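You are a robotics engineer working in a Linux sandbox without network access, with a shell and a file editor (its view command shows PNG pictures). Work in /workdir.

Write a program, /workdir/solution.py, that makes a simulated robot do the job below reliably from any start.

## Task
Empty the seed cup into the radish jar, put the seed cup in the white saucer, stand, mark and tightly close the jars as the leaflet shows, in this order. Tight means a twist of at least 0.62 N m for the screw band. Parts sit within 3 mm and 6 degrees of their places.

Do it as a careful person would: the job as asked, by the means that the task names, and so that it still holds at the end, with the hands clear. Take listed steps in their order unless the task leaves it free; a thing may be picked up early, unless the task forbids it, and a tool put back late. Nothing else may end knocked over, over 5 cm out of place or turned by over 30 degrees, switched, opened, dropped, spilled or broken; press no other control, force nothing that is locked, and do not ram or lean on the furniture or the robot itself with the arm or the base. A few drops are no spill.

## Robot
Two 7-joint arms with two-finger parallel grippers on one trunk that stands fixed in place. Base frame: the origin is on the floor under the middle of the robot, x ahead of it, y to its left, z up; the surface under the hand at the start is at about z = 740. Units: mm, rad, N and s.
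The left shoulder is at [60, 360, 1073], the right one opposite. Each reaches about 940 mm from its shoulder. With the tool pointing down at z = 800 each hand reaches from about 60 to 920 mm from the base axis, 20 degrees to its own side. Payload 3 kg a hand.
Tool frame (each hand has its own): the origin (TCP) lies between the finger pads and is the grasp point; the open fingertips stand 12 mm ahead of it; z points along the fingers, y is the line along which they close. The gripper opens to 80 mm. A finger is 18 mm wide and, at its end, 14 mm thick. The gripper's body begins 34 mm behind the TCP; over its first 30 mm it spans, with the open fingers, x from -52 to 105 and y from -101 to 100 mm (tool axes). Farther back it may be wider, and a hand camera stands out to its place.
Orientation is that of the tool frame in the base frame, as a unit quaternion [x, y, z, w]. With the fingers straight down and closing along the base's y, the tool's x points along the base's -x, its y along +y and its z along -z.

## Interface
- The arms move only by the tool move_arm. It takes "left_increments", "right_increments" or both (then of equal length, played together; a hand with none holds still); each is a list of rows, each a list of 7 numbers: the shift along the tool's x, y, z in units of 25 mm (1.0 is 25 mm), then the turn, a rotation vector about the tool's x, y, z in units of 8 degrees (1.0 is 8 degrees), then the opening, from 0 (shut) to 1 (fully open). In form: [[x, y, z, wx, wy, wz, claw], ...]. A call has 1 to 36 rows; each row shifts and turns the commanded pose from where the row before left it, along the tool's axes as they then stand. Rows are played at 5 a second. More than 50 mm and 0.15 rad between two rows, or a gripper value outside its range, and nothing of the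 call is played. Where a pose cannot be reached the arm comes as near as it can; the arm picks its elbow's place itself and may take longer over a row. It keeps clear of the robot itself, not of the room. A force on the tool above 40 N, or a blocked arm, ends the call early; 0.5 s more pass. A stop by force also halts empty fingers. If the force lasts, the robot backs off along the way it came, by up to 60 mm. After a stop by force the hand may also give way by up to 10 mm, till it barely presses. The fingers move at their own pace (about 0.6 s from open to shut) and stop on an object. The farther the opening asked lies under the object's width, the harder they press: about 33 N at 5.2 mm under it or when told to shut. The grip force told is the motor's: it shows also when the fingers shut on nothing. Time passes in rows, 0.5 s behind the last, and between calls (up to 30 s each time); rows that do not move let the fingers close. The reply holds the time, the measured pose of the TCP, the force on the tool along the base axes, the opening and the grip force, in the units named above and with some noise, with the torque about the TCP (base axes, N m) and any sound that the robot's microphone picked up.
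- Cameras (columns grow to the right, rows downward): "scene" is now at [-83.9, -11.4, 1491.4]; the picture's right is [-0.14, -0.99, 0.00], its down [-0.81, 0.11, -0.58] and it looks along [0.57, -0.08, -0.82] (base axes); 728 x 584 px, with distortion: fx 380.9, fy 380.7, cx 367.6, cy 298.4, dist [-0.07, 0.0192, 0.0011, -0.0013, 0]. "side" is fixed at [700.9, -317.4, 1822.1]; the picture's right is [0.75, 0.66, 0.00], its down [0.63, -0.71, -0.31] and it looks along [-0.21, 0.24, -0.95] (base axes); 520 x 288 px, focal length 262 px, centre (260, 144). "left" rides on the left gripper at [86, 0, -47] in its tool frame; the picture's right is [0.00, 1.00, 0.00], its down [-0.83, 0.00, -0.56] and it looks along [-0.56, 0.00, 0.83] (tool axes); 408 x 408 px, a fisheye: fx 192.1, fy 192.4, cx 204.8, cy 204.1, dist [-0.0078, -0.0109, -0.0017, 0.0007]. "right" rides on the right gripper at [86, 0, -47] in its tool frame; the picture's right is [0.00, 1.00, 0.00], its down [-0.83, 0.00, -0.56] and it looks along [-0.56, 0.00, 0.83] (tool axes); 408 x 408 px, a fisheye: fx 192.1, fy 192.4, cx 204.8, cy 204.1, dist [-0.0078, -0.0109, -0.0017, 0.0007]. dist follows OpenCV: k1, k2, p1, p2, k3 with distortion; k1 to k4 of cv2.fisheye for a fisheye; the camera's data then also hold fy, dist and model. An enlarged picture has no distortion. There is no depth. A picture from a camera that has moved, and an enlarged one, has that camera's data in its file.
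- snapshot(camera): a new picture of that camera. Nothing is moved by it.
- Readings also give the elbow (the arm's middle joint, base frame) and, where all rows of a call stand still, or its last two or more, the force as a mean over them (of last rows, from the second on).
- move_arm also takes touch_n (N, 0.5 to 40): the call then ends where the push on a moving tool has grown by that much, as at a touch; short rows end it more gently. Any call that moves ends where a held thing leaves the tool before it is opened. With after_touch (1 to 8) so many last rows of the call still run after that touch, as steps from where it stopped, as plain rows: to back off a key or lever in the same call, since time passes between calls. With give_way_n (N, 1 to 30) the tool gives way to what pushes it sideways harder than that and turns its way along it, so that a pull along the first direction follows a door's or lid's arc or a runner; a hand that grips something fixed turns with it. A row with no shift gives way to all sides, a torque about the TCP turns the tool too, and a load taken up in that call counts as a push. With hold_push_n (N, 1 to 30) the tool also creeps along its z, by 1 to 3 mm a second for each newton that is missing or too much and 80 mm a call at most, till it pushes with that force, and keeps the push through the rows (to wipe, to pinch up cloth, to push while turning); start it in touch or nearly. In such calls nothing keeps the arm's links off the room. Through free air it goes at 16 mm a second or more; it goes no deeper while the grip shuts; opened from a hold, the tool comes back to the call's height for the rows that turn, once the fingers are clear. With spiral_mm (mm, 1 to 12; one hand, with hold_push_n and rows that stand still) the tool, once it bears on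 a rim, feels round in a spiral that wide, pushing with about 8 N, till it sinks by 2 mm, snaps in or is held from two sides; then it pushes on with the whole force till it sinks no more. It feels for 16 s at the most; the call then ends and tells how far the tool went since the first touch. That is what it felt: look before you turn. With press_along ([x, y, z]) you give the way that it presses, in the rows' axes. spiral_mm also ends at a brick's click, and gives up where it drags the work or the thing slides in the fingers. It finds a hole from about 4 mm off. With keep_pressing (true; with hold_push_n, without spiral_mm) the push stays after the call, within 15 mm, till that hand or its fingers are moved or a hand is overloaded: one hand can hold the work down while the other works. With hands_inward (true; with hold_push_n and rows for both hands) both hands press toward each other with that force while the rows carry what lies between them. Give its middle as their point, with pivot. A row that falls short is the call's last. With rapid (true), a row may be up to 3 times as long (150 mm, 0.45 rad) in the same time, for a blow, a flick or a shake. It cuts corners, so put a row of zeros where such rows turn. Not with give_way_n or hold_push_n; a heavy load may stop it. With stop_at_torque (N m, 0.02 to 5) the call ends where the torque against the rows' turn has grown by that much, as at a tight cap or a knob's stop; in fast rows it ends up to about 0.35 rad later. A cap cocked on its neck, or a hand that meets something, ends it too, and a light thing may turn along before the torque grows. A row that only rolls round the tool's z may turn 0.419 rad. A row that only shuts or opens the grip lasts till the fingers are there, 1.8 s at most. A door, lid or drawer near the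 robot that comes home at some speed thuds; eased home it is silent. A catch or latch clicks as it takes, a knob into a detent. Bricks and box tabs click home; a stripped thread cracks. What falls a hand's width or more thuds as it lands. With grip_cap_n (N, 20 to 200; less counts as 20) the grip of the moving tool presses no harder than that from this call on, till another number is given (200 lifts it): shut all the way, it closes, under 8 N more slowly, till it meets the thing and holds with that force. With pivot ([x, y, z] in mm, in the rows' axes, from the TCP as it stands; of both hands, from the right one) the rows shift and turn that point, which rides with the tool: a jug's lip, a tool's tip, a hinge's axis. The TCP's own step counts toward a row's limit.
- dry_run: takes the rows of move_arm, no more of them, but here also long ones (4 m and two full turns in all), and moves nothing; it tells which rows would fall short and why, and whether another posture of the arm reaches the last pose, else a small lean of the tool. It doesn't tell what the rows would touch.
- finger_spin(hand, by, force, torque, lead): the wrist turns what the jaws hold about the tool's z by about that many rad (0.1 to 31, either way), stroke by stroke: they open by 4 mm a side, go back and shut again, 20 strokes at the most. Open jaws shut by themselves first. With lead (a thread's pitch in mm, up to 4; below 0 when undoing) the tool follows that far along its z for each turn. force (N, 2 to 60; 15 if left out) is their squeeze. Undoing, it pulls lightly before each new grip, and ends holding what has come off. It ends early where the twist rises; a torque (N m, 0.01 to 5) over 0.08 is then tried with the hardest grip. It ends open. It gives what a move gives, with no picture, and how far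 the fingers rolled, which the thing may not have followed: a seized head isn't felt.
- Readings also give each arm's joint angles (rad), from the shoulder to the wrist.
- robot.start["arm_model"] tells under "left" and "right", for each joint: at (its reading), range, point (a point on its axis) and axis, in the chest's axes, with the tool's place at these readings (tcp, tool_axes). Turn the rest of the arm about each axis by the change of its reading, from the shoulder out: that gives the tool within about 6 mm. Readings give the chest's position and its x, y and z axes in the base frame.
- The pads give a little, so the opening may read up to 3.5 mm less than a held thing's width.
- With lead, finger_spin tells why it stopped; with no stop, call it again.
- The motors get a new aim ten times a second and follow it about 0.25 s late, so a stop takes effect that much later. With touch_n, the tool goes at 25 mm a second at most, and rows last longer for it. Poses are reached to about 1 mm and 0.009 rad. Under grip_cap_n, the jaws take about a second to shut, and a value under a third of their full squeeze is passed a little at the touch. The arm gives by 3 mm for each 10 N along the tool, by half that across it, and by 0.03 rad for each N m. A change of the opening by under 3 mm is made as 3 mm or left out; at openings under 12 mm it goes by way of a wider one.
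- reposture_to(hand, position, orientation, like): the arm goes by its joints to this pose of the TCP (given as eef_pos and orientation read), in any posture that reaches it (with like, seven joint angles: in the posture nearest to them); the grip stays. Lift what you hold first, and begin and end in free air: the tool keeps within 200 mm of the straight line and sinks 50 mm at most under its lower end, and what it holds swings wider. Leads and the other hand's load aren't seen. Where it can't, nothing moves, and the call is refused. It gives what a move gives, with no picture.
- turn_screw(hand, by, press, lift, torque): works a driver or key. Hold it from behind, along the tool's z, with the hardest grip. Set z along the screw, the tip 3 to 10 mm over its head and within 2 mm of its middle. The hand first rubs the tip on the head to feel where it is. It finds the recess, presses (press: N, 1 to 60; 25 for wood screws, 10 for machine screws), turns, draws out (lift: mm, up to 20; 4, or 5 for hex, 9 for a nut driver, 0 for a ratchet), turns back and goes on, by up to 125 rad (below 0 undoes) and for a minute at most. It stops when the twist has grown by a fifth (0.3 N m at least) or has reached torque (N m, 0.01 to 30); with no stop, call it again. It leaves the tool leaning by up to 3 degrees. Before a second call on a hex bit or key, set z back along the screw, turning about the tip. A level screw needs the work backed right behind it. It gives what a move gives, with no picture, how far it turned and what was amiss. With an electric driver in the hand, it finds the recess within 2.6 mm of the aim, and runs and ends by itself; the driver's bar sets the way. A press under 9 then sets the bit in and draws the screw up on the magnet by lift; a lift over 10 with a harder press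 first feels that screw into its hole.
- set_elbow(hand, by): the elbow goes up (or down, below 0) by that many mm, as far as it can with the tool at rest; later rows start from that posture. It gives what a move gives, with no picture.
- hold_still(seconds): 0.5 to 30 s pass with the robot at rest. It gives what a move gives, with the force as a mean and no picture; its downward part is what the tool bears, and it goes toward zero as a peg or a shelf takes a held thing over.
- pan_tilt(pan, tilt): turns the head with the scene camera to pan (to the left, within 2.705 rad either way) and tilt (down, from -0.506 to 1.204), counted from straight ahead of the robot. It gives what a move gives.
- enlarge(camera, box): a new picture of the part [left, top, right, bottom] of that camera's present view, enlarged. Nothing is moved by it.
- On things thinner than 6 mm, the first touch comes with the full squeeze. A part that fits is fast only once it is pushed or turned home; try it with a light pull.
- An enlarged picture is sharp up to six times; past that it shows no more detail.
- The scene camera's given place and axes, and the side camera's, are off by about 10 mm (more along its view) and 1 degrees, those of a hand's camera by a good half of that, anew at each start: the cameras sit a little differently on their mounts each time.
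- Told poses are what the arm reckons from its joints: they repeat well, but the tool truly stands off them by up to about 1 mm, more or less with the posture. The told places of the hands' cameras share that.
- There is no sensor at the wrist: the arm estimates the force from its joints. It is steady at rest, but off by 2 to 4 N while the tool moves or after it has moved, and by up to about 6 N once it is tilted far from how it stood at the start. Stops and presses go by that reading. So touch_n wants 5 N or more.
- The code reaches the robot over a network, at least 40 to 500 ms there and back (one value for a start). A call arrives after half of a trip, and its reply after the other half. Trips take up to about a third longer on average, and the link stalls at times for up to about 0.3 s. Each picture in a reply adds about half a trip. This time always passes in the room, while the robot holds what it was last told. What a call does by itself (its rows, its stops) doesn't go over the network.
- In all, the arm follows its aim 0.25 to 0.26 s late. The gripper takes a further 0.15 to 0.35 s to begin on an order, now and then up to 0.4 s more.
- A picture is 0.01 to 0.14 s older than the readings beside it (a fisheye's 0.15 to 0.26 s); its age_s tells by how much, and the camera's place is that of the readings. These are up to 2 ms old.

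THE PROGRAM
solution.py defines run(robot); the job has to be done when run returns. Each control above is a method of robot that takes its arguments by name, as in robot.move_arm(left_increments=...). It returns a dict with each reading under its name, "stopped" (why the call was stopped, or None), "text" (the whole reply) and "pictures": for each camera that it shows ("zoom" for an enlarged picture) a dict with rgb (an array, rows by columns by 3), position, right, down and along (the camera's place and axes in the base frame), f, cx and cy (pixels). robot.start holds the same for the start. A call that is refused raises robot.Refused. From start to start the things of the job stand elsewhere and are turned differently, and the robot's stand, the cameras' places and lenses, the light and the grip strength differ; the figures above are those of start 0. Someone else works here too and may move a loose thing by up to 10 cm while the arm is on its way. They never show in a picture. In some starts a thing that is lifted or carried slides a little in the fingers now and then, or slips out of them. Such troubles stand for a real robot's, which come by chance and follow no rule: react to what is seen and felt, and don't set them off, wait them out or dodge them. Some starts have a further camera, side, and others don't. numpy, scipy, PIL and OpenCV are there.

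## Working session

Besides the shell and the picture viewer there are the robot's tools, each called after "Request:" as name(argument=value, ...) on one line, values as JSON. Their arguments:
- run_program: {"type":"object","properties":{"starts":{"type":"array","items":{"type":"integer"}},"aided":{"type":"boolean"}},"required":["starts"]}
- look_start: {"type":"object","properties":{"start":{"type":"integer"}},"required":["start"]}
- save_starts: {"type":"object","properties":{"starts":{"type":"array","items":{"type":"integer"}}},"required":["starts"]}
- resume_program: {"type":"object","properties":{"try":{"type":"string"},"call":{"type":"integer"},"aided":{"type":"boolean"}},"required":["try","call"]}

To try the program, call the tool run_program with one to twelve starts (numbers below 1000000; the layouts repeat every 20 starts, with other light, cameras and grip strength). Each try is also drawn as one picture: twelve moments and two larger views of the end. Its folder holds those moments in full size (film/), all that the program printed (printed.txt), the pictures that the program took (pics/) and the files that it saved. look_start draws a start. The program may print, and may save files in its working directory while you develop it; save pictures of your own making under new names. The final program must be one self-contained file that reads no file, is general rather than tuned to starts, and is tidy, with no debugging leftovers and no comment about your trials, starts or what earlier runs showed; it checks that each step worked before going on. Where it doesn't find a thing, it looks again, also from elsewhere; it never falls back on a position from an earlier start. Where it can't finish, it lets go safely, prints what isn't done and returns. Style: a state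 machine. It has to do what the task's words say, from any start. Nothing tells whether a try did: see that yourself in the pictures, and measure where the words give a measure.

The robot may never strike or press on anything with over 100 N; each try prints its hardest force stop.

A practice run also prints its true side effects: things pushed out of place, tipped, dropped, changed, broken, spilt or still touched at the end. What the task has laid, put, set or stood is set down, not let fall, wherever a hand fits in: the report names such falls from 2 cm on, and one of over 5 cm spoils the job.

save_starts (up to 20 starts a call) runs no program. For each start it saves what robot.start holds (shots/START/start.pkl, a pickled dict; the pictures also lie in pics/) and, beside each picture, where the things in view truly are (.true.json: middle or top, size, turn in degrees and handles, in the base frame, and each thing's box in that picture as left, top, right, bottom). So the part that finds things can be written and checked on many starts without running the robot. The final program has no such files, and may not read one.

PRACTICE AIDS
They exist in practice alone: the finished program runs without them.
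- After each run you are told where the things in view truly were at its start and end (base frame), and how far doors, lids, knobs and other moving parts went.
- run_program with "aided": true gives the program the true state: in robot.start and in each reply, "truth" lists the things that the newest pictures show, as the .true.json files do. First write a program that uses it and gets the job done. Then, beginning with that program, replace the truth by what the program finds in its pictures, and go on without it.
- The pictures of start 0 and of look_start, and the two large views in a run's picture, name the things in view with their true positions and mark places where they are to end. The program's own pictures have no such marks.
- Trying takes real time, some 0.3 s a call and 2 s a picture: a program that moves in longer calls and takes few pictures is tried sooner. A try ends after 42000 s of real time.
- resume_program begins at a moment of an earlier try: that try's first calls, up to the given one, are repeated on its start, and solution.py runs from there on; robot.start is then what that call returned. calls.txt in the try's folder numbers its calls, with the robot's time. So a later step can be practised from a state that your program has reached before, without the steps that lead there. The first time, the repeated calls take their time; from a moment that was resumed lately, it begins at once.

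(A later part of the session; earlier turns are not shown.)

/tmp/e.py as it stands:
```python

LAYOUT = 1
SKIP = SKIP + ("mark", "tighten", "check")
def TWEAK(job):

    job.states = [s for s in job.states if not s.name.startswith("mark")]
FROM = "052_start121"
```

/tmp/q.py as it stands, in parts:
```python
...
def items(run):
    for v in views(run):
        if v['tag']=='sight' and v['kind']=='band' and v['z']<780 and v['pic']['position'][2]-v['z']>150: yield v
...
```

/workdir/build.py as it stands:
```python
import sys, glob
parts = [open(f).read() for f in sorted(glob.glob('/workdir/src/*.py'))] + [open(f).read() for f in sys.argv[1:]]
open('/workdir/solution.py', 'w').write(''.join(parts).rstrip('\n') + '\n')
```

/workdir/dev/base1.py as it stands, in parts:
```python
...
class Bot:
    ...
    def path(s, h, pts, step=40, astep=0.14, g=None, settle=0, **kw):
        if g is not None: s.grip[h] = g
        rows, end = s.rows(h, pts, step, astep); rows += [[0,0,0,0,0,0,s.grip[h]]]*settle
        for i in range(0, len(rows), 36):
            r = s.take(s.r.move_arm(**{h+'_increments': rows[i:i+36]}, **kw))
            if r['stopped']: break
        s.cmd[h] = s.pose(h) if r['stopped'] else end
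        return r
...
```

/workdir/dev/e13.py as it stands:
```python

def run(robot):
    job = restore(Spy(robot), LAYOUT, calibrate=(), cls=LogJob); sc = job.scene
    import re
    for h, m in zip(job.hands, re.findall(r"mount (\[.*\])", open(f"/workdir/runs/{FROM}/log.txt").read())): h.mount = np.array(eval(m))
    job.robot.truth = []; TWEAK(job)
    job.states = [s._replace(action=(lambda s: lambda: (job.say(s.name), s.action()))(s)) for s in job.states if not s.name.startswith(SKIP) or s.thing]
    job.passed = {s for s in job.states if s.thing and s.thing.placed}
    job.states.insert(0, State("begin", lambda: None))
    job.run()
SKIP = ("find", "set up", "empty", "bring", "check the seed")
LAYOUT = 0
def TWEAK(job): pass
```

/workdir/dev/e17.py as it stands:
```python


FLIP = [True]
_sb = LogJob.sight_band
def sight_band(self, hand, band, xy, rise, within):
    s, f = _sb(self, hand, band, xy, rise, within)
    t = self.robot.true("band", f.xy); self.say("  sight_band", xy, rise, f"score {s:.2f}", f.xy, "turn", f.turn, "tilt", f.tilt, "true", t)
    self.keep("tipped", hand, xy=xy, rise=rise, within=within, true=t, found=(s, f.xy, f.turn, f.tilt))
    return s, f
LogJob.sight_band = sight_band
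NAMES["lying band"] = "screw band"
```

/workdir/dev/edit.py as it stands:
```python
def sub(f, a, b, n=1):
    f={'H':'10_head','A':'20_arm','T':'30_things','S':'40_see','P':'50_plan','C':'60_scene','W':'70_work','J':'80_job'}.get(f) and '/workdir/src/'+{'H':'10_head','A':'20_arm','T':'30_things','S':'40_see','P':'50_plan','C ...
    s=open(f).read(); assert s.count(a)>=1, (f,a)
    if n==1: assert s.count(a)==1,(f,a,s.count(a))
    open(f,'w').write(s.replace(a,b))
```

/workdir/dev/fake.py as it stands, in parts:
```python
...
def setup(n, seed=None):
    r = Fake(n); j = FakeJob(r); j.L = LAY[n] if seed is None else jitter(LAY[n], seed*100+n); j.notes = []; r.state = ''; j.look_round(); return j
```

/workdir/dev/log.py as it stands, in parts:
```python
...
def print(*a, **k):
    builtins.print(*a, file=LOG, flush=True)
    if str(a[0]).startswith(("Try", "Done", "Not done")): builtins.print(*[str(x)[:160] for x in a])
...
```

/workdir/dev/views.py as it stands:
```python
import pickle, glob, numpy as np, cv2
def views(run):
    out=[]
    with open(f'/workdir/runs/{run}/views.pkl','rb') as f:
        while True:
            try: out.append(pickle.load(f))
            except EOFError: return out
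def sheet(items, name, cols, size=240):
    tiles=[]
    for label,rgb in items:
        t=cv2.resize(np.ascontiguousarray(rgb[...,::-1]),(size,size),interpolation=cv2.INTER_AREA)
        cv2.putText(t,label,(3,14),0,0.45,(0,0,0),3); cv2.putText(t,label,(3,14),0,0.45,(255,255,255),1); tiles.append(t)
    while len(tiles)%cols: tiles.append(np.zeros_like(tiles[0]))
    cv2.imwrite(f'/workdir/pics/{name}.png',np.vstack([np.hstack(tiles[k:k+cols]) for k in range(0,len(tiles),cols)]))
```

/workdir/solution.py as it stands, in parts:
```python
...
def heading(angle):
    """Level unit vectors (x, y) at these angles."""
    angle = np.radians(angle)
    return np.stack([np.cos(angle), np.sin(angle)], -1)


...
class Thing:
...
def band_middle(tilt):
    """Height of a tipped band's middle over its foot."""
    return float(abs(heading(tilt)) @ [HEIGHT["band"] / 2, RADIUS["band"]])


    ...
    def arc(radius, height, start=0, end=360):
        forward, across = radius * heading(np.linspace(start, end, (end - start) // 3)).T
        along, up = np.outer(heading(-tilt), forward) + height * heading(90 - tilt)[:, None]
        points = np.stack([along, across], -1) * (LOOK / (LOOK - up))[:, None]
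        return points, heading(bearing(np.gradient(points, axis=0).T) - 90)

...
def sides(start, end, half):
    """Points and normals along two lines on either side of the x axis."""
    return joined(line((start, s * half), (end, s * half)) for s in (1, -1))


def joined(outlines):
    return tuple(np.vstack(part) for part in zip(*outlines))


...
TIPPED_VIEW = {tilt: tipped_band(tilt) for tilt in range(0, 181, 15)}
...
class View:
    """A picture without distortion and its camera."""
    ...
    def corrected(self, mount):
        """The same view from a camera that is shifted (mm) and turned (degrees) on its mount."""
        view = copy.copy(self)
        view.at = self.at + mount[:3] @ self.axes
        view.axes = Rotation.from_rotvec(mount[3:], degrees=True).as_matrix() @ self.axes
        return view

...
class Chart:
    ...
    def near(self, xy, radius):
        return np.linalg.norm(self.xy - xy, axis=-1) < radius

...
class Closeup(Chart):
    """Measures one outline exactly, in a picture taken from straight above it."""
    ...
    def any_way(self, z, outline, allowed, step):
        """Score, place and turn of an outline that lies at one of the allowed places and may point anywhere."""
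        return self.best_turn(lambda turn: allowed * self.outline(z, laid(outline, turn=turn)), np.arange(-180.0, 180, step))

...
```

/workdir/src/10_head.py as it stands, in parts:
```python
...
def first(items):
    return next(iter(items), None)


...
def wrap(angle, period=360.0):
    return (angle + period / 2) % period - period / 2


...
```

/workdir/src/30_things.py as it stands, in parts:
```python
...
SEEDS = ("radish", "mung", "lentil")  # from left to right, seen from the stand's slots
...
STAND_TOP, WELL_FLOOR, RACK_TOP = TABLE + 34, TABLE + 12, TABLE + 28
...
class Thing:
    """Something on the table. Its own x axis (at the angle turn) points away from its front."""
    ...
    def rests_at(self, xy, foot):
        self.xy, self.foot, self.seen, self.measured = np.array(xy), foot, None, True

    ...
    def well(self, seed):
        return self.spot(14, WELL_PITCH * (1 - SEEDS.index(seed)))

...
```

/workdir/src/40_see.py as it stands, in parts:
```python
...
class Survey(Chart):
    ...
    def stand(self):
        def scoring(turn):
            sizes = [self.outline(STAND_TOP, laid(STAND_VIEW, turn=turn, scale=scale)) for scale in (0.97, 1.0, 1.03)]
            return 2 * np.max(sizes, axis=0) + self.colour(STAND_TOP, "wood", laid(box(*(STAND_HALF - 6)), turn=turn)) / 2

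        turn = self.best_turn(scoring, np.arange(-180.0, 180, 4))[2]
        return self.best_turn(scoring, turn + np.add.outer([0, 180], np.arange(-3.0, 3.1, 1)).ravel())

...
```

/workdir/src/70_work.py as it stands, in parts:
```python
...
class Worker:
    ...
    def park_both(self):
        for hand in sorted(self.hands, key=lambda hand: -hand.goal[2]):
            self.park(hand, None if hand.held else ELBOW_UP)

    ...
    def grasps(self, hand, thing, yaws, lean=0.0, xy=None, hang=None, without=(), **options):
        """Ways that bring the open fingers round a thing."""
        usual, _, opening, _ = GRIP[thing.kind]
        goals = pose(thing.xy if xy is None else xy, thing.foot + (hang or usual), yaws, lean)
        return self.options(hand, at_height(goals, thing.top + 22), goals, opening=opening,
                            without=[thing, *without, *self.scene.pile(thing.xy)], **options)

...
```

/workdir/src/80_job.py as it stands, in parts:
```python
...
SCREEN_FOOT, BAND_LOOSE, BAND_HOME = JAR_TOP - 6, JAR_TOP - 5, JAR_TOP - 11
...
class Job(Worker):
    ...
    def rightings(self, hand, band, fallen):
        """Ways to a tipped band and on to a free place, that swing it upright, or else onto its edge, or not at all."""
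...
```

View /workdir/pics/a.png

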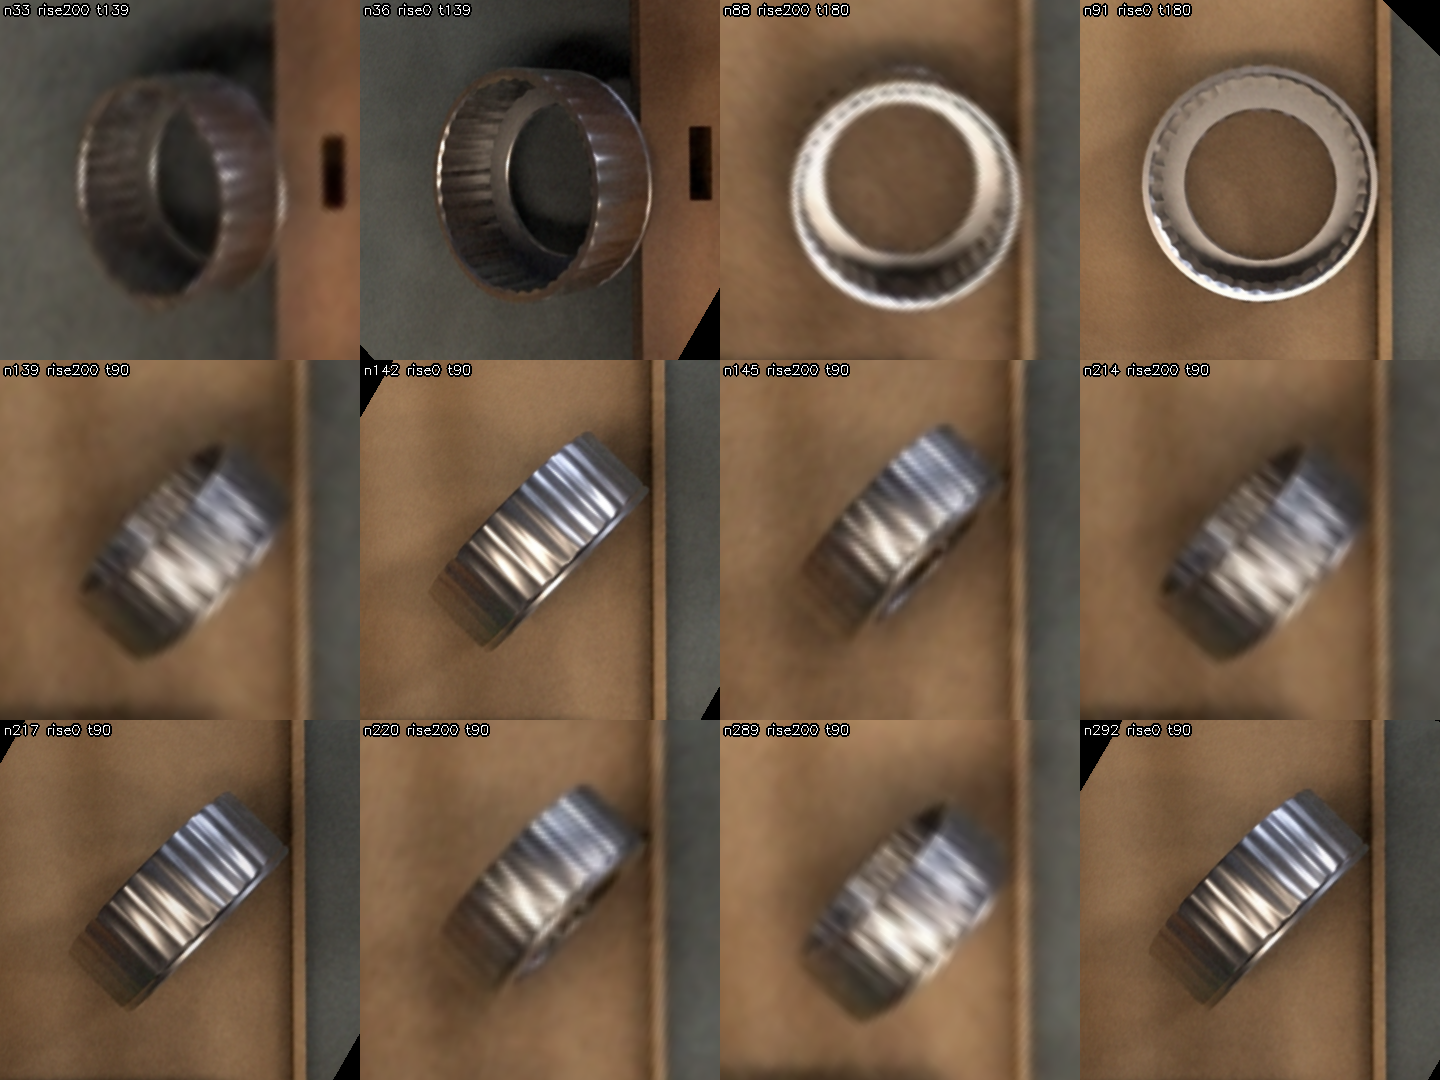

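```bash
cd /workdir/dev && python3 - <<'EOF'
from edit import sub
sub('T','''    reach = 10 * heading(tilt)[1]
    return joined([*face, arc(28, -upper, 90, 270), sides(-reach, reach, 28)])''',
'''    reach = 10 * heading(tilt)[1]
    ribs = [(arc(28, height, 126, 234)[0], np.tile([0.0, 1.0], (36, 1))) for height in (0, -6, 6)[:int(reach / 3)]]
    return joined([*face, arc(28, -upper, 90, 270), sides(-reach, reach, 28), *ribs])''')
EOF
cd /workdir && python3 build.py && cat > dev/t14.py <<'EOF'
import sys; sys.path[:0]=['/workdir','/workdir/dev']
from views import *
import solution as S
np.set_printoptions(precision=0,suppress=True)
V=[v for r in ('057_start121',) for v in views(r) if v['tag']=='tipped'][:48]
for v in V:
    view=S.View(v['pic']).corrected(v['mount']); xy,within,rise=v['xy'],v['within'],v['rise']
    chart=S.Closeup(view,xy,within+40,0.7+rise/300); allowed=chart.near(xy,within)
    ground=746 if v['n']>50 else 740
    s,p,turn,tilt=max(((*chart.any_way(ground+S.band_middle(t),o,allowed,10),t) for t,o in S.TIPPED_VIEW.items()),key=lambda f:f[0])
    t=v['true']; d=np.linalg.norm(p-t[0][:2])
    print(v['n'],xy,rise,f"old {v['found'][0]:.2f} new {s:.2f}",p,turn,tilt,'HIT' if d<12 else '', (t[0],t[1]) if d<25 else '')
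EOF
python3 dev/t14.py
```

```text
33 [540 -60] 200 old 0.45 new 0.75 [639.   2.] 170.0 165  
36 [ 601. -103.] 0 old 0.62 new 0.54 [ 618. -110.] 10.0 165 HIT (array([ 616., -110.,  766.]), 139)
76 [540 -60] 200 old 0.41 new 0.68 [638.   1.] 170.0 165  
79 [ 482. -174.] 0 old 0.39 new 0.32 [ 473. -191.] 90.0 75  
82 [720 -60] 200 old 0.45 new 0.69 [689.  -4.] -170.0 165  
85 [ 785. -103.] 0 old 0.24 new 0.17 [799. -95.] 0.0 105  
88 [ 540 -240] 200 old 0.85 new 0.85 [ 634. -212.] 10.0 165 HIT (array([ 631., -213.,  756.]), 180)
91 [ 634. -212.] 0 old 0.89 new 0.89 [ 632. -213.] 70.0 180 HIT (array([ 631., -213.,  756.]), 180)
139 [ 540 -240] 200 old 0.47 new 0.45 [ 642. -215.] -180.0 165  (array([ 629., -215.,  774.]), 90)
142 [ 635. -212.] 0 old 0.34 new 0.44 [ 629. -217.] -130.0 90 HIT (array([ 629., -215.,  774.]), 90)
145 [ 720 -240] 200 old 0.46 new 0.41 [ 825. -165.] 160.0 120  
148 [ 789. -163.] 0 old 0.24 new 0.15 [ 782. -181.] 0.0 60  
151 [540 -60] 200 old 0.40 new 0.61 [638.   2.] 0.0 165  
154 [ 482. -175.] 0 old 0.39 new 0.31 [ 474. -191.] 90.0 75  
157 [720 -60] 200 old 0.45 new 0.68 [691.  -3.] -170.0 165  
160 [ 784. -168.] 0 old 0.25 new 0.16 [ 782. -187.] -10.0 60  
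163 [ 540 -420] 200 old 0.43 new 0.37 [ 460. -418.] 0.0 105  
166 [ 460. -418.] 0 old 0.40 new 0.31 [ 453. -416.] 0.0 105  
169 [ 720 -420] 200 old 0.38 new 0.38 [ 741. -546.] 160.0 165  
172 [ 741. -546.] 0 old 0.25 new 0.26 [ 742. -553.] -180.0 165  
175 [540 120] 200 old 0.41 new 0.34 [471. 188.] -170.0 165  
178 [477. 163.] 0 old 0.37 new 0.30 [473. 171.] -90.0 75  
181 [720 120] 200 old 0.41 new 0.33 [736. 185.] 0.0 75  
184 [721. 165.] 0 old 0.38 new 0.31 [720. 171.] -90.0 75  
187 [540 300] 200 old 0.44 new 0.59 [560. 324.] 90.0 0  
214 [ 540 -240] 200 old 0.48 new 0.47 [ 642. -215.] -180.0 165  (array([ 629., -215.,  774.]), 90)
217 [ 634. -213.] 0 old 0.34 new 0.43 [ 629. -217.] -130.0 90 HIT (array([ 629., -215.,  774.]), 90)
220 [ 720 -240] 200 old 0.47 new 0.43 [ 823. -183.] 160.0 15  
223 [ 789. -171.] 0 old 0.25 new 0.19 [ 805. -180.] 20.0 120  
226 [540 -60] 200 old 0.41 new 0.60 [637.   2.] 170.0 165  
229 [ 482. -175.] 0 old 0.37 new 0.31 [ 473. -191.] 90.0 75  
232 [720 -60] 200 old 0.46 new 0.69 [692.  -4.] -120.0 165  
235 [ 784. -168.] 0 old 0.24 new 0.17 [ 783. -187.] -10.0 60  
238 [ 540 -420] 200 old 0.44 new 0.37 [ 460. -418.] 0.0 105  
241 [ 460. -418.] 0 old 0.40 new 0.31 [ 453. -418.] -180.0 75  
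244 [ 720 -420] 200 old 0.36 new 0.36 [ 743. -546.] 160.0 165  
247 [ 613. -444.] 0 old 0.28 new 0.20 [ 614. -462.] -80.0 105  
250 [540 120] 200 old 0.43 new 0.36 [459. 185.] -180.0 75  
253 [457. 186.] 0 old 0.42 new 0.33 [453. 194.] 0.0 105  
256 [720 120] 200 old 0.41 new 0.35 [810.  61.] 70.0 165  
259 [713.  40.] 0 old 0.28 new 0.19 [709.  41.] 90.0 105  
262 [540 300] 200 old 0.44 new 0.61 [561. 324.] -140.0 0  
289 [ 540 -240] 200 old 0.48 new 0.47 [ 643. -213.] -160.0 165  (array([ 629., -215.,  774.]), 90)
292 [ 642. -215.] 0 old 0.34 new 0.45 [ 627. -217.] -130.0 90 HIT (array([ 629., -215.,  774.]), 90)
295 [ 720 -240] 200 old 0.47 new 0.41 [ 823. -175.] 110.0 15  
298 [ 789. -172.] 0 old 0.25 new 0.21 [ 806. -182.] 30.0 120  
301 [540 -60] 200 old 0.38 new 0.59 [637.   2.] 140.0 165  
304 [ 482. -175.] 0 old 0.39 new 0.32 [ 474. -191.] 90.0 75  
```

```bash
cd /workdir/dev && python3 - <<'EOF'
from edit import sub
sub('T','''    ribs = [(arc(28, height, 126, 234)[0], np.tile([0.0, 1.0], (36, 1))) for height in (0, -6, 6)[:int(reach / 3)]]
''','''    ribs = [(arc(28, height, 126, 234)[0], np.tile([0.0, 1.0], (36, 1))) for height in (-6, -2, 2, 6) if abs(tilt - 90) < 20]
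''')
EOF
cd /workdir && python3 build.py && sed -i 's/\[:48\]/[:40]/' dev/t14.py && python3 dev/t14.py | awk '$0 ~ /\] 0 old/ || $0 ~ /774/'
```

```text
36 [ 601. -103.] 0 old 0.62 new 0.62 [ 617. -111.] 90.0 135 HIT (array([ 616., -110.,  766.]), 139)
79 [ 482. -174.] 0 old 0.39 new 0.31 [ 473. -190.] -90.0 105  
85 [ 785. -103.] 0 old 0.24 new 0.18 [801. -94.] -180.0 60  
91 [ 634. -212.] 0 old 0.89 new 0.89 [ 632. -213.] 70.0 180 HIT (array([ 631., -213.,  756.]), 180)
139 [ 540 -240] 200 old 0.47 new 0.47 [ 635. -212.] 170.0 150 HIT (array([ 629., -215.,  774.]), 90)
142 [ 635. -212.] 0 old 0.34 new 0.46 [ 629. -217.] -130.0 90 HIT (array([ 629., -215.,  774.]), 90)
148 [ 789. -163.] 0 old 0.24 new 0.20 [ 782. -181.] 0.0 60  
154 [ 482. -175.] 0 old 0.39 new 0.30 [ 474. -191.] 90.0 75  
160 [ 784. -168.] 0 old 0.25 new 0.21 [ 782. -187.] -10.0 60  
166 [ 460. -418.] 0 old 0.40 new 0.31 [ 474. -427.] 90.0 120  
172 [ 741. -546.] 0 old 0.25 new 0.26 [ 742. -553.] -180.0 165  
178 [477. 163.] 0 old 0.37 new 0.30 [475. 183.] 100.0 135  
184 [721. 165.] 0 old 0.38 new 0.30 [717. 180.] 90.0 120  
214 [ 540 -240] 200 old 0.48 new 0.48 [ 634. -213.] 60.0 135 HIT (array([ 629., -215.,  774.]), 90)
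217 [ 634. -213.] 0 old 0.34 new 0.45 [ 629. -217.] -130.0 90 HIT (array([ 629., -215.,  774.]), 90)
223 [ 789. -171.] 0 old 0.25 new 0.25 [ 805. -180.] 20.0 120  
229 [ 482. -175.] 0 old 0.37 new 0.29 [ 473. -191.] 90.0 75  
235 [ 784. -168.] 0 old 0.24 new 0.22 [ 783. -187.] -10.0 60  
241 [ 460. -418.] 0 old 0.40 new 0.31 [ 472. -422.] -160.0 165  
247 [ 613. -444.] 0 old 0.28 new 0.18 [ 626. -430.] 90.0 120  
253 [457. 186.] 0 old 0.42 new 0.33 [474. 183.] 90.0 120  
```

```bash
cd /workdir/dev && python3 - <<'EOF'
from edit import sub
sub('W','''        if tilt == 90:  # both ends look alike
            turn = band.turn + wrap(turn - band.turn, 180)
''','''        if abs(tilt - 90) < 20 and abs(wrap(turn - band.turn)) > 90:  # on its edge, both ways round look alike
            turn, tilt = wrap(turn + 180), 180 - tilt
''')
sub('W','np.arange(-420, 301, 180), [0])[:, :2], [(0.45, None)]','np.arange(-420, 121, 180), [0])[:, :2], [(0.38, None)]')
sub('W','"lying band": (22, 55.5, 72, 20)','"lying band": (22, 55.5, 72, 200)')
EOF
cd /workdir && python3 build.py dev/log.py dev/res.py dev/e13.py dev/e17.py /tmp/e.py
```

```text
(no output)
```

Request:
resume_program(try="052_start121", call=425, aided=true)

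```text
start 121: the program ran to its end; ended at 2053 s after 612 calls; force stops 0; side effects: none; picture: runs/058_start121/film.png
truly, at the start (base frame, mm): seed cup middle [541.0, 193.0, 763.0], turned 171.0 degrees; radish jar middle [675.0, 238.0, 798.0], turned 23.0 degrees; cup saucer top [559.0, 321.0, 750.0], turned 70.0 degrees; wooden jar stand middle [615.0, -37.0, 757.0], turned 14.0 degrees; radish marker middle [695.0, -395.0, 770.0], turned -90.0 degrees; sprouting screen middle [492.0, -208.0, 752.0], turned -81.0 degrees; mung jar middle [709.0, 391.0, 798.0], turned -18.0 degrees; mung marker middle [695.0, -235.0, 770.0], turned -90.0 degrees; sprouting screen middle [495.0, -315.0, 752.0], turned -90.0 degrees; lentil jar middle [516.0, 104.0, 792.0], turned 84.0 degrees; lentil marker middle [695.0, -315.0, 770.0], turned -90.0 degrees; sprouting screen middle [518.0, -404.0, 752.0], turned -19.0 degrees; screw band middle [590.0, -227.0, 756.0], turned 90.0 degrees; screw band middle [606.0, -315.0, 756.0], turned -50.0 degrees; screw band middle [607.0, -405.0, 756.0], turned 90.0 degrees; band board middle [595.0, -315.0, 754.0], turned -90.0 degrees
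truly, at the end (base frame, mm): seed cup middle [559.0, 320.0, 767.0], turned -84.0 degrees; radish jar middle [524.0, -16.0, 804.0], turned 85.0 degrees; cup saucer top [559.0, 321.0, 750.0], turned 70.0 degrees; wooden jar stand middle [610.0, -30.0, 757.0], turned 0.0 degrees; radish marker middle [695.0, -395.0, 770.0], turned -90.0 degrees; sprouting screen middle [525.0, -16.0, 857.0], turned -30.0 degrees; mung jar middle [611.0, -16.0, 804.0], turned 92.0 degrees; mung marker middle [695.0, -235.0, 770.0], turned -90.0 degrees; sprouting screen middle [611.0, -15.0, 857.0], turned -24.0 degrees; lentil jar middle [696.0, -15.0, 804.0], turned 24.0 degrees; lentil marker middle [695.0, -315.0, 770.0], turned -90.0 degrees; sprouting screen middle [698.0, -15.0, 857.0], turned 17.0 degrees; screw band middle [524.0, -16.0, 856.0], turned 173.0 degrees; screw band middle [611.0, -16.0, 856.0], turned 59.0 degrees; screw band middle [619.0, -216.0, 774.0], turned 120.0 degrees; white saucer middle [559.0, 321.0, 753.0], turned 70.0 degrees
Trying to put a band on the lentil jar: no band is seen where it was
Trying to put a band on the lentil jar: the band lies upside down
Trying to put a band on the lentil jar: no band is seen where it was
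Trying to put a band on the lentil jar: no band is seen where it was
Trying to put a band on the lentil jar: no band is seen where it was
Trying to put a band on the lentil jar: no band is seen where it was
Trying to put a band on the lentil jar: no band is seen where it was
Trying to put a band on the lentil jar: no band is seen where it was
Not done: put a band on the lentil jar; take the hands away
```

```bash
cd /workdir && cut -c1-210 runs/058_start121/log.txt | grep -v "score 0\.[0-3][0-9] " | grep -v "\] 200 score" | head -70
```

```text
[5 811s] put a band on the lentil jar
Trying to put a band on the lentil jar: no band is seen where it was
[13 832s]   overlook left
[20 843s]   overlook right
[36 869s]   sight_band [ 609.17 -104.27] 0 score 0.62 [ 616.37 -111.07] turn 90.0 tilt 135 true (array([ 616., -110.,  766.]), 139, -164.0, [735.0, 797.0])
[47 893s]    took lying band yaw 90 own [0. 0.] dz -1.1 tilt 139 gap 55.8 grip 26.0
[53 906s]    over lying band yaw 30 own [ 0.33 -0.42] dz -1.3 tilt 139 gap 55.8 grip 25.5
[54 911s]    landed [0.3  0.1  0.43] 
[56 913s] put a band on the lentil jar
[59 917s]   sight band h 195 aside 0 score 0.77 [ 633.81 -212.17] moved [13.81  7.83] dz -1.9 err [ 0.81 -0.17] tilt 180
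[62 920s]   sight band h 195 aside 1 score 0.71 [ 633.71 -213.29] moved [-0.09 -1.12] dz -6.7 err [ 0.71 -1.29] tilt 180
[63 920s]   sight upturned band h 202 aside 2 score 0.82 [ 633.22 -212.31] moved [-0.49  0.98] dz 6.4 err [ 0.22 -0.31] tilt 180
[64 920s]   sight band h 202 aside 2 score 0.70 [ 633.75 -213.28] moved [0.04 0.01] dz -0.1 err [ 0.75 -1.28] tilt 180
Trying to put a band on the lentil jar: the band lies upside down
[69 928s]   overlook left
[76 940s]   overlook right
[86 953s]   sight band h 195 aside 0 score 0.81 [ 633.71 -212.15] moved [13.71  7.85] dz -1.1 err [ 0.71 -0.15] tilt 180
[89 956s]   sight band h 195 aside 0 score 0.71 [ 633.82 -213.23] moved [ 0.1  -1.08] dz -6.3 err [ 0.82 -1.23] tilt 180
[90 956s]   sight upturned band h 202 aside 1 score 0.81 [ 633.46 -212.25] moved [-0.36  0.98] dz 6.0 err [ 0.46 -0.25] tilt 180
[91 956s]   sight band h 202 aside 1 score 0.71 [ 633.96 -213.18] moved [0.14 0.04] dz -0.4 err [ 0.96 -1.18] tilt 180
[97 969s]   sight_band [ 635.13 -210.47] 0 score 0.87 [ 633.23 -212.37] turn 70.0 tilt 180 true (array([ 633., -212.,  756.]), 180, 143.0, [746.0, 766.0])
[106 992s]    took lying band yaw 150 own [0.59 0.57] dz -12.3 tilt 180 gap 54.9 grip 25.6
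[112 1006s]    over lying band yaw 45 own [12.16  0.28] dz -0.1 tilt 93 gap 54.9 grip 26.3
[113 1012s]    landed [-0.1  -0.6  -0.61] 
[115 1014s] put a band on the lentil jar
Trying to put a band on the lentil jar: no band is seen where it was
[125 1030s]   overlook left
[132 1042s]   overlook right
[148 1068s]   sight_band [ 626.93 -205.  ] 0 score 0.46 [ 621.53 -209.7 ] turn 50.0 tilt 90 true (array([ 622., -207.,  774.]), 90, 135.0, [742.0, 806.0])
[154 1082s]   sight_band [ 619.7  -210.47] 0 score 0.46 [ 622.   -207.47] turn 50.0 tilt 90 true (array([ 622., -207.,  774.]), 90, 135.0, [742.0, 806.0])
[190 1177s]    took lying band yaw 50 own [2.06 0.03] dz -0.1 tilt 90 gap 55.8 grip 26.0
[196 1188s]    over lying band yaw 30 own [1.48 0.76] dz -0.7 tilt 90 gap 55.8 grip 26.0
[197 1193s]    landed [ 0.   0.8 -0.6] 
[199 1196s] put a band on the lentil jar
Trying to put a band on the lentil jar: no band is seen where it was
[207 1206s]   overlook left
[214 1217s]   overlook right
[230 1242s]   sight_band [ 620.1  -222.77] 0 score 0.50 [ 623.1  -220.47] turn 30.0 tilt 90 true (array([ 622., -220.,  774.]), 90, 116.0, [743.0, 805.0])
[236 1256s]   sight_band [ 627.9  -220.03] 0 score 0.49 [ 621.8  -220.53] turn 30.0 tilt 90 true (array([ 622., -220.,  774.]), 90, 116.0, [743.0, 805.0])
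[266 1334s]    took lying band yaw 30 own [-0.17  0.1 ] dz 0.1 tilt 90 gap 55.8 grip 25.7
[272 1345s]    over lying band yaw 30 own [-0.36 -0.02] dz 0.2 tilt 91 gap 55.8 grip 25.7
[273 1350s]    landed [ 0.2 -0.3  0. ] 
[275 1352s] put a band on the lentil jar
Trying to put a band on the lentil jar: no band is seen where it was
[284 1364s]   overlook left
[291 1375s]   overlook right
[307 1401s]   sight_band [ 611.9  -214.57] 0 score 0.48 [ 614.9  -212.27] turn 30.0 tilt 90 true (array([ 615., -212.,  774.]), 90, 117.0, [737.0, 812.0])
[313 1416s]   sight_band [ 616.97 -213.2 ] 0 score 0.48 [ 616.47 -215.1 ] turn 30.0 tilt 90 true (array([ 615., -212.,  774.]), 90, 117.0, [737.0, 812.0])
[349 1508s]    took lying band yaw 30 own [0.76 0.72] dz 0.1 tilt 90 gap 55.5 grip 26.0
[355 1519s]    over lying band yaw 30 own [0.93 0.62] dz 0.7 tilt 90 gap 55.5 grip 26.3
[356 1524s]    landed [ 0.2  0.2 -0.3] 
[358 1527s] put a band on the lentil jar
Trying to put a band on the lentil jar: no band is seen where it was
[367 1538s]   overlook left
[374 1549s]   overlook right
[390 1574s]   sight_band [ 616.   -215.93] 0 score 0.50 [ 616.2  -212.23] turn 30.0 tilt 90 true (array([ 617., -213.,  774.]), 90, 118.0, [735.0, 814.0])
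[396 1587s]   sight_band [ 618.33 -213.2 ] 0 score 0.50 [ 617.83 -215.1 ] turn 30.0 tilt 90 true (array([ 617., -213.,  774.]), 90, 118.0, [735.0, 814.0])
[429 1674s]    took lying band yaw 30 own [1.26 0.78] dz 0.6 tilt 90 gap 55.2 grip 26.0
[435 1684s]    over lying band yaw 30 own [0.32 0.16] dz 0.7 tilt 90 gap 55.2 grip 26.0
[436 1690s]    landed [ 0.2  0.5 -0.7] 
[438 1692s] put a band on the lentil jar
Trying to put a band on the lentil jar: no band is seen where it was
[446 1702s]   overlook left
[453 1714s]   overlook right
[469 1739s]   sight_band [ 618.73 -221.4 ] 0 score 0.52 [ 621.03 -218.4 ] turn 30.0 tilt 90 true (array([ 621., -219.,  774.]), 90, 120.0, [735.0, 813.0])
[475 1753s]   sight_band [ 622.43 -218.67] 0 score 0.52 [ 620.53 -219.17] turn 30.0 tilt 90 true (array([ 621., -219.,  774.]), 90, 120.0, [735.0, 813.0])
[514 1853s]    took lying band yaw 30 own [0.97 0.48] dz 0.6 tilt 90 gap 55.2 grip 25.2
[520 1864s]    over lying band yaw 30 own [ 0.12 -0.19] dz 1.3 tilt 90 gap 55.2 grip 25.7
[521 1870s]    landed [ 0.5  0.2 -1.1] 
[523 1872s] put a band on the lentil jar
```

```bash
cd /workdir && cat dev/t13.py; cat dev/fake.py; cat dev/ff.sh; nproc
```

```text
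"""offline: how often is there a way to raise a lying jar. usage: t13.py layouts closed n"""
import sys; sys.path[:0]=['/workdir','/workdir/dev']
from fake import *
def scene_at(n, closed, rng):
    j=setup(n); sc=j.scene; j.robot.state=''
    if not j.workable(sc.stand):
        p=STANDS.setdefault(n, None) or first(j.stand_places()); STANDS[n]=p; sc.stand.xy, sc.stand.turn=p.xy,p.turn
    sc.stand.measured=sc.stand.placed=sc.cup.placed=sc.saucer.placed=True
    sc.cup.rests_at(sc.saucer.xy,750); k=rng.integers(3)
    for s in SEEDS if closed else SEEDS[:k]:
        sc.jars[s].rests_at(sc.stand.well(s),WELL_FLOOR); sc.jars[s].placed=True
        if closed:
            sc.bands[s].xy=sc.jars[s].xy; sc.close(s); sc.bands[s].placed=sc.screens[s].placed=True
            sc.markers[s].rests_at(sc.stand.slot(s),WELL_FLOOR); sc.markers[s].turn=sc.stand.turn; sc.markers[s].placed=True
    jar=sc.jars[SEEDS[k]]; jar.placed=False; a=jar.xy.copy(); b=STATION[:2] if closed else sc.stand.well(jar.seed)
    while True:
        f=Thing('lying '+jar.kind,a+(b-a)*rng.uniform(0,0.8)+rng.normal(0,70,2),rng.uniform(-180,180),jar.seed)
        pts=np.array([f.spot(u,v) for u in (-67,-40,-15,10,38) for v in (-26,0,26)])
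        mid=np.array([f.spot(u,0) for u in (-67,-40,-15,10,38)]); g=sc.ground(mid,f)
        blocks=[b_ for b_ in sc.blocks(jar) if b_[-1]>BOARD_RIM]
        if room(lifted(pts,745),blocks).min()>1 and g.max()==g.min() and f.xy[0]>440: break
    f.foot=g[0]; jar.xy=f.xy; jar.foot=f.foot
    return j,jar,f
STANDS={}
if __name__=='__main__':
  for n in eval(sys.argv[1]):
    rng=np.random.default_rng(n); out=[]
    for _ in range(int(sys.argv[3])):
        j,jar,f=scene_at(n,int(sys.argv[2]),rng); sc=j.scene; h=j.right if int(sys.argv[2]) else j.left; j.park_both(); t0=time.time()
        yaws=f.turn+np.arange(-540,541,180); jars=list(sc.jars.values())
        if first(j.raisings(h,jar,f)): r='ok'
        elif first(j.grasps(h,f,yaws)): r='grasp'
        elif first(j.grasps(j.left if h is j.right else j.right,f,yaws)): r='other'
        elif first(j.grasps(h,f,yaws,without=jars)): r='jars'
        elif first(j.grasps(h,f,yaws,hang=50)): r='cage'
        elif first(j.grasps(h,f,yaws,hang=50,without=jars)): r='jars+cage'
        else: r=f'none{f.xy.round()}'
        out.append(r+(f'({time.time()-t0:.0f}s)' if time.time()-t0>10 else ''))
    print(n,*out,flush=True)
"""Kinematic stand-in: checks planning only. usage: fake.py layouts [jitter seed]"""
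import sys, pickle, time, io, contextlib; sys.path.insert(0,'/workdir')
import solution as S
from solution import *
LAY = pickle.load(open('/workdir/dev/lay.pkl','rb'))
class Fake:
    class Refused(Exception): pass
    def __init__(s, n):
        s.start = pickle.load(open(f'/workdir/shots/{n}/start.pkl','rb')); s.t = 0; s.calls = 0; s.spare = 9; s.tw = 0
        s.arm = {h: Arm(s.start, h) for h in ('left','right')}; s.q = {h: np.array(s.start[h+'_joint angles']) for h in s.arm}
        s.cmd = {h: (np.array(s.start[h+'_eef_pos']), Rotation.from_quat(s.start[h+'_orientation']).as_matrix()) for h in s.arm}; s.gap = dict(left=80., right=80.); s.width = {}
    def reply(s):
        r = dict(stopped=None, text=''); s.calls += 1
        for h in s.arm:
            p, R = s.cmd[h]; r.update({h+'_eef_pos': p, h+'_orientation': Rotation.from_matrix(R).as_quat(), h+'_joint angles': s.q[h], h+'_contact_force': [0,0,0], h+'_moment': [0,0,s.tw*(1 if h=='right' else -1)], h+'_finger_gap': s.gap[h]})
        return r
    def move_arm(s, left_increments=None, right_increments=None, **kw):
        for h, rows in (('left', left_increments), ('right', right_increments)):
            if not rows: continue
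            assert len(rows) <= 36; p, R = s.cmd[h]; P = []
            for r in rows:
                r = np.array(r); a = np.linalg.norm(r[3:6])*np.radians(8)
                assert np.linalg.norm(r[:3])*25 <= 50 and (a <= 0.15 or (a <= 0.419 and not r[[0,1,2,3,4]].any())), r
                p = p + R @ r[:3]*25; R = R @ Rotation.from_rotvec(r[3:6]*8, degrees=True).as_matrix()
                P.append([*p, bearing(R[:,1])-90, np.degrees(np.arctan2(-R[2,0], -R[2,2]))])
                if s.gap['left'] == 56.5: s.tw += r[5]*0.15
            tr, _, miss = s.arm[h].follow(s.q[h], np.array([P])); s.q[h] = tr[0,-1]; s.cmd[h] = (p, R); s.t += len(rows)*0.2+0.7
            sp = np.minimum(tr-s.arm[h].limits[:,0], s.arm[h].limits[:,1]-tr)
            if sp.min() < 0.08 or miss.max() > 12: print('   LIMIT', s.state, h, np.round(P[-1]), sp.min((0,1)).round(2), miss.max().round())
            s.gap[h] = rows[-1][6]*80 if rows[-1][6] else (56.5 if P[-1][4] > 88 else s.width[h])

        return s.reply()
    def reposture_to(s, hand, position, orientation, like):
        s.cmd[hand] = (np.array(position), Rotation.from_quat(orientation).as_matrix()); R = s.cmd[hand][1]
        s.q[hand] = s.arm[hand].follow(np.array(like), np.array([[[*position, bearing(R[:,1])-90, 0]]*5]))[0][0,-1]; s.t += 2; return s.reply()
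    def hold_still(s, seconds): s.t += seconds; return s.reply()
def jitter(L, seed):
    import copy; L = copy.deepcopy(L); rng = np.random.default_rng(seed)
    items = [(L,'cup',20), (L,'saucer',47)] + [(L['jars'],k,29) for k in SEEDS] + [(L['screens'],k,25) for k in range(3)] + [(L['bands'],k,28) for k in range(3)]
    for d, k, r in [items[i] for i in rng.permutation(len(items))[:6]]:
        for _ in range(50):
            xy = np.array(d[k]) + rng.uniform(30,100)*heading(rng.uniform(0,360)); st = Thing('stand', *L['stand']); ok = room(lifted(xy[None], 741), st.blocks() + Thing('leaflet', *L['leaflet']).blocks()[:1] + Thing('band board', *L['band board']).blocks()[-1:]).min() > r+12
            ok &= all(np.linalg.norm(xy-e[j]) > r+q+12 for e, j, q in items if (e is not d or j != k)) and xy[0] > L['band board'][0][0]-165
            for b in ('jar board', 'band board'):
                o = (abs(Thing(b, *L[b]).own(xy)) - BOARD_HALF).max(); ok &= abs(o) > r-2
            if ok: d[k] = xy; break
    return L
class FakeJob(Job):
    def look_round(s):
        s.park_both(); sc, L = s.scene, s.L
        if sc.known: return
        for t in sc.fixtures + [sc.stand]: t.xy, t.turn = np.array(L[t.kind][0], float), L[t.kind][1]; sc.known.append(t)
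        for t, xy in [(sc.saucer, L['saucer']), (sc.cup, L['cup'])] + [x for k, n in enumerate(SEEDS) for x in ((sc.jars[n], L['jars'][n]), (sc.markers[n], L['markers'][n]), (sc.screens[n], L['screens'][k]), (sc.bands[n], L['bands'][k]))]:
            t.xy = np.array(xy, float); t.foot = sc.ground(t.xy, t); t.turn = L['band board'][1] if t.kind == 'marker' else 0.; sc.known.append(t)
    def calibrate(s, hand): pass
    def sight(s, hand, kind, xy, z, turn=None, within=8.): return 1, xy, turn, z
    def seed_left(s, hand): return 0
    def locate_stand(s, hand): s.hover(hand, s.scene.stand.xy, STAND_TOP+100); s.scene.stand.measured = True
    def lower(s, hand, way, slack=0, play=None): hand.go(way[-1])
    def take(s, hand, thing, way):
        s.robot.width[hand.name] = GRIP[thing.kind][1]; s.notes.append(f'{thing}:{way[-1,3]:.0f}' + (f'/{way[-1,4]:.0f}' if way[-1,4] else '')); super().take(hand, thing, way)
def trial(n, seed=None):
    r = Fake(n); j = FakeJob(r); j.L = LAY[n] if seed is None else jitter(LAY[n], seed*100+n); j.notes = []; t0 = time.time()
    def wrapped(name, f):
        def g(): r.state = name; f()
        return g
    j.states = [s._replace(action=wrapped(s.name, s.action)) for s in j.states]
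    out = io.StringIO()
    with contextlib.redirect_stdout(out): j.run()
    lines = [l[:200] for l in dict.fromkeys(out.getvalue().split('\n')) if l.startswith(('Try', 'Done', '   LIMIT'))]; lines = lines[:2] + lines[2:][-1:]
    st = j.scene.stand; print(n, f'{r.t:.0f}s {r.calls} calls cpu {time.time()-t0:.0f}', 'stand', j.L['stand'], '->', st.xy.round(), round(st.turn), j.notes[:-15], *lines, flush=True)
if __name__ == '__main__':
    for n in eval(sys.argv[1]): trial(n, int(sys.argv[2]) if len(sys.argv) > 2 else None)
def diag(arm, joints, ways, costs, shape, blocks, margin=5):
    poses = subdivide(ways, 25, 8); track, links, miss = arm.follow(joints, poses)
    sp = np.minimum(track - arm.limits[:, 0], arm.limits[:, 1] - track).min(1); f = lambda v: ' '.join(f'{x:4.0f}' for x in v)
    forearm = links[:, :, :1] + np.linspace(0, 0.6, 4)[:, None] * np.diff(links, axis=2); forearm = forearm[..., None, :] + 60 * np.vstack([np.eye(3), -np.eye(3)])
    for k, v in dict(yaw=ways[:,-1,3], stretch=arm.stretch(ways).max(1), clear=hand_room(poses[:,5:], shape, blocks).min(1), spare=100*sp.min(1), which=sp.argmin(1)+1, miss=miss.max(1), jump=100*np.abs(np.diff(track, axis=1)).max((1, 2)), arm=room(forearm, blocks).min((1,2,3))).items(): print(f'{k:8}', f(v))
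    print(); return iter([])
def setup(n, seed=None):
    r = Fake(n); j = FakeJob(r); j.L = LAY[n] if seed is None else jitter(LAY[n], seed*100+n); j.notes = []; r.state = ''; j.look_round(); return j
cd /workdir; python3 build.py
(OMP_NUM_THREADS=1 python3 dev/fake.py "range(0,20,2)" $1 > /tmp/a.txt 2>&1 & OMP_NUM_THREADS=1 python3 dev/fake.py "range(1,20,2)" $1 > /tmp/b.txt 2>&1; wait; cat /tmp/a.txt /tmp/b.txt | cut -c1-360)
2
```

```bash
cd /workdir && python3 build.py && cat > dev/t15.py <<'EOF'
"""offline: which turns of an on-edge band allow the swing"""
import sys; sys.path[:0]=['/workdir','/workdir/dev']
from fake import *
j=setup(1); sc=j.scene; h=j.right
sc.stand.xy,sc.stand.turn=np.array([610.,-30]),-90
for s in SEEDS:
    sc.jars[s].rests_at(sc.stand.well(s),WELL_FLOOR); sc.jars[s].placed=True
    sc.screens[s].rests_at(sc.jars[s].xy,SCREEN_FOOT)
    if s!='lentil': sc.bands[s].rests_at(sc.jars[s].xy,BAND_HOME)
band=sc.bands['lentil']; j.park_both()
for xy in ((620,-215),(560,-320),(520,-240)):
  out=[]
  for turn in range(-180,180,30):
    f=Thing('lying band',xy,turn); f.foot=746; f.tilt=90; band.rests_at(f.xy,746); t0=time.time()
    picks={(w,l):bool(first(j.grasps(h,f,turn+90-90*w+np.array([-720,-360,0,360]),l,hang=28,without=[band]))) for w,l in ((1,-57),(1,-45),(-1,30),(-1,18))}
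    r=first(j.rightings(h,band,f))
    out.append(f"{turn}: {[int(v) for v in picks.values()]} {r and (r[0][-1,3:].round().tolist(), r[1][-1].round().tolist())} {time.time()-t0:.0f}s")
  print(xy,*out,sep='\n  ')
EOF
OMP_NUM_THREADS=1 timeout 550 python3 dev/t15.py
```

```text
(620, -215)
  -180: [1, 1, 1, 1] ([180.0, -57.0], [620.0, -240.0, 763.0, 45.0, 18.0]) 1s
  -150: [1, 1, 1, 1] ([-150.0, -57.0], [620.0, -240.0, 763.0, -60.0, 18.0]) 1s
  -120: [0, 0, 0, 1] ([60.0, -14.0], [620.0, -240.0, 774.0, 30.0, -14.0]) 1s
  -90: [0, 0, 0, 1] ([-90.0, -14.0], [620.0, -240.0, 774.0, -30.0, -14.0]) 0s
  -60: [0, 0, 0, 0] ([-60.0, -14.0], [620.0, -240.0, 774.0, -30.0, -14.0]) 0s
  -30: [0, 0, 0, 0] ([-30.0, -14.0], [620.0, -240.0, 774.0, -30.0, -14.0]) 0s
  0: [0, 0, 0, 0] ([0.0, -14.0], [620.0, -240.0, 774.0, 0.0, -14.0]) 0s
  30: [0, 0, 1, 1] ([210.0, 30.0], [620.0, -240.0, 763.0, 150.0, -45.0]) 0s
  60: [0, 0, 0, 0] ([60.0, -14.0], [620.0, -240.0, 774.0, 30.0, -14.0]) 0s
  90: [0, 0, 0, 0] ([90.0, -14.0], [620.0, -240.0, 774.0, 30.0, -14.0]) 0s
  120: [0, 1, 0, 0] ([120.0, -14.0], [620.0, -240.0, 774.0, 150.0, -14.0]) 0s
  150: [0, 1, 0, 1] ([150.0, -14.0], [620.0, -240.0, 774.0, 150.0, -14.0]) 0s
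(560, -320)
  -180: [0, 0, 0, 1] ([180.0, -14.0], [560.0, -320.0, 774.0, 180.0, -14.0]) 1s
  -150: [1, 1, 1, 1] ([-150.0, -57.0], [560.0, -320.0, 763.0, -30.0, 18.0]) 1s
  -120: [1, 1, 1, 1] ([-120.0, -57.0], [560.0, -320.0, 763.0, -30.0, 18.0]) 1s
  -90: [1, 1, 1, 1] ([-90.0, -57.0], [560.0, -320.0, 763.0, -30.0, 18.0]) 1s
  -60: [1, 1, 1, 1] ([-60.0, -57.0], [560.0, -320.0, 763.0, -30.0, 18.0]) 1s
  -30: [1, 1, 1, 1] ([-30.0, -57.0], [560.0, -320.0, 763.0, -30.0, 18.0]) 0s
  0: [1, 1, 1, 1] ([0.0, -57.0], [560.0, -320.0, 763.0, -15.0, 18.0]) 0s
  30: [1, 1, 1, 1] ([30.0, -57.0], [560.0, -320.0, 763.0, 30.0, 18.0]) 0s
  60: [1, 1, 0, 0] ([60.0, -57.0], [560.0, -320.0, 763.0, 60.0, 18.0]) 0s
  90: [1, 1, 0, 0] ([90.0, -57.0], [560.0, -320.0, 763.0, 90.0, 18.0]) 0s
  120: [1, 1, 0, 0] ([120.0, -57.0], [560.0, -320.0, 763.0, 120.0, 18.0]) 0s
  150: [1, 1, 0, 1] ([150.0, -57.0], [560.0, -320.0, 763.0, 135.0, 18.0]) 0s
(520, -240)
  -180: [0, 1, 0, 1] ([180.0, -14.0], [520.0, -240.0, 774.0, 180.0, -14.0]) 1s
  -150: [1, 1, 1, 1] ([-150.0, -57.0], [520.0, -240.0, 763.0, -15.0, 18.0]) 1s
  -120: [1, 1, 1, 1] ([-120.0, -57.0], [520.0, -240.0, 763.0, 60.0, 18.0]) 1s
  -90: [1, 1, 1, 1] ([-90.0, -57.0], [520.0, -240.0, 763.0, 15.0, 18.0]) 1s
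  -60: [1, 1, 1, 1] ([-60.0, -57.0], [520.0, -240.0, 763.0, 15.0, 18.0]) 1s
  -30: [1, 1, 1, 1] ([-30.0, -57.0], [520.0, -240.0, 763.0, 15.0, 18.0]) 1s
  0: [1, 1, 1, 1] ([0.0, -57.0], [520.0, -240.0, 763.0, 30.0, 18.0]) 0s
  30: [1, 1, 0, 1] ([30.0, -57.0], [520.0, -240.0, 763.0, 45.0, 18.0]) 0s
  60: [0, 1, 0, 0] ([60.0, -14.0], [520.0, -240.0, 774.0, 60.0, -14.0]) 0s
  90: [0, 1, 0, 0] ([90.0, -14.0], [520.0, -240.0, 774.0, 90.0, -14.0]) 0s
  120: [0, 1, 0, 0] ([120.0, -14.0], [520.0, -240.0, 774.0, 120.0, -14.0]) 0s
  150: [1, 1, 0, 0] ([150.0, -57.0], [520.0, -240.0, 763.0, 150.0, 18.0]) 0s
```

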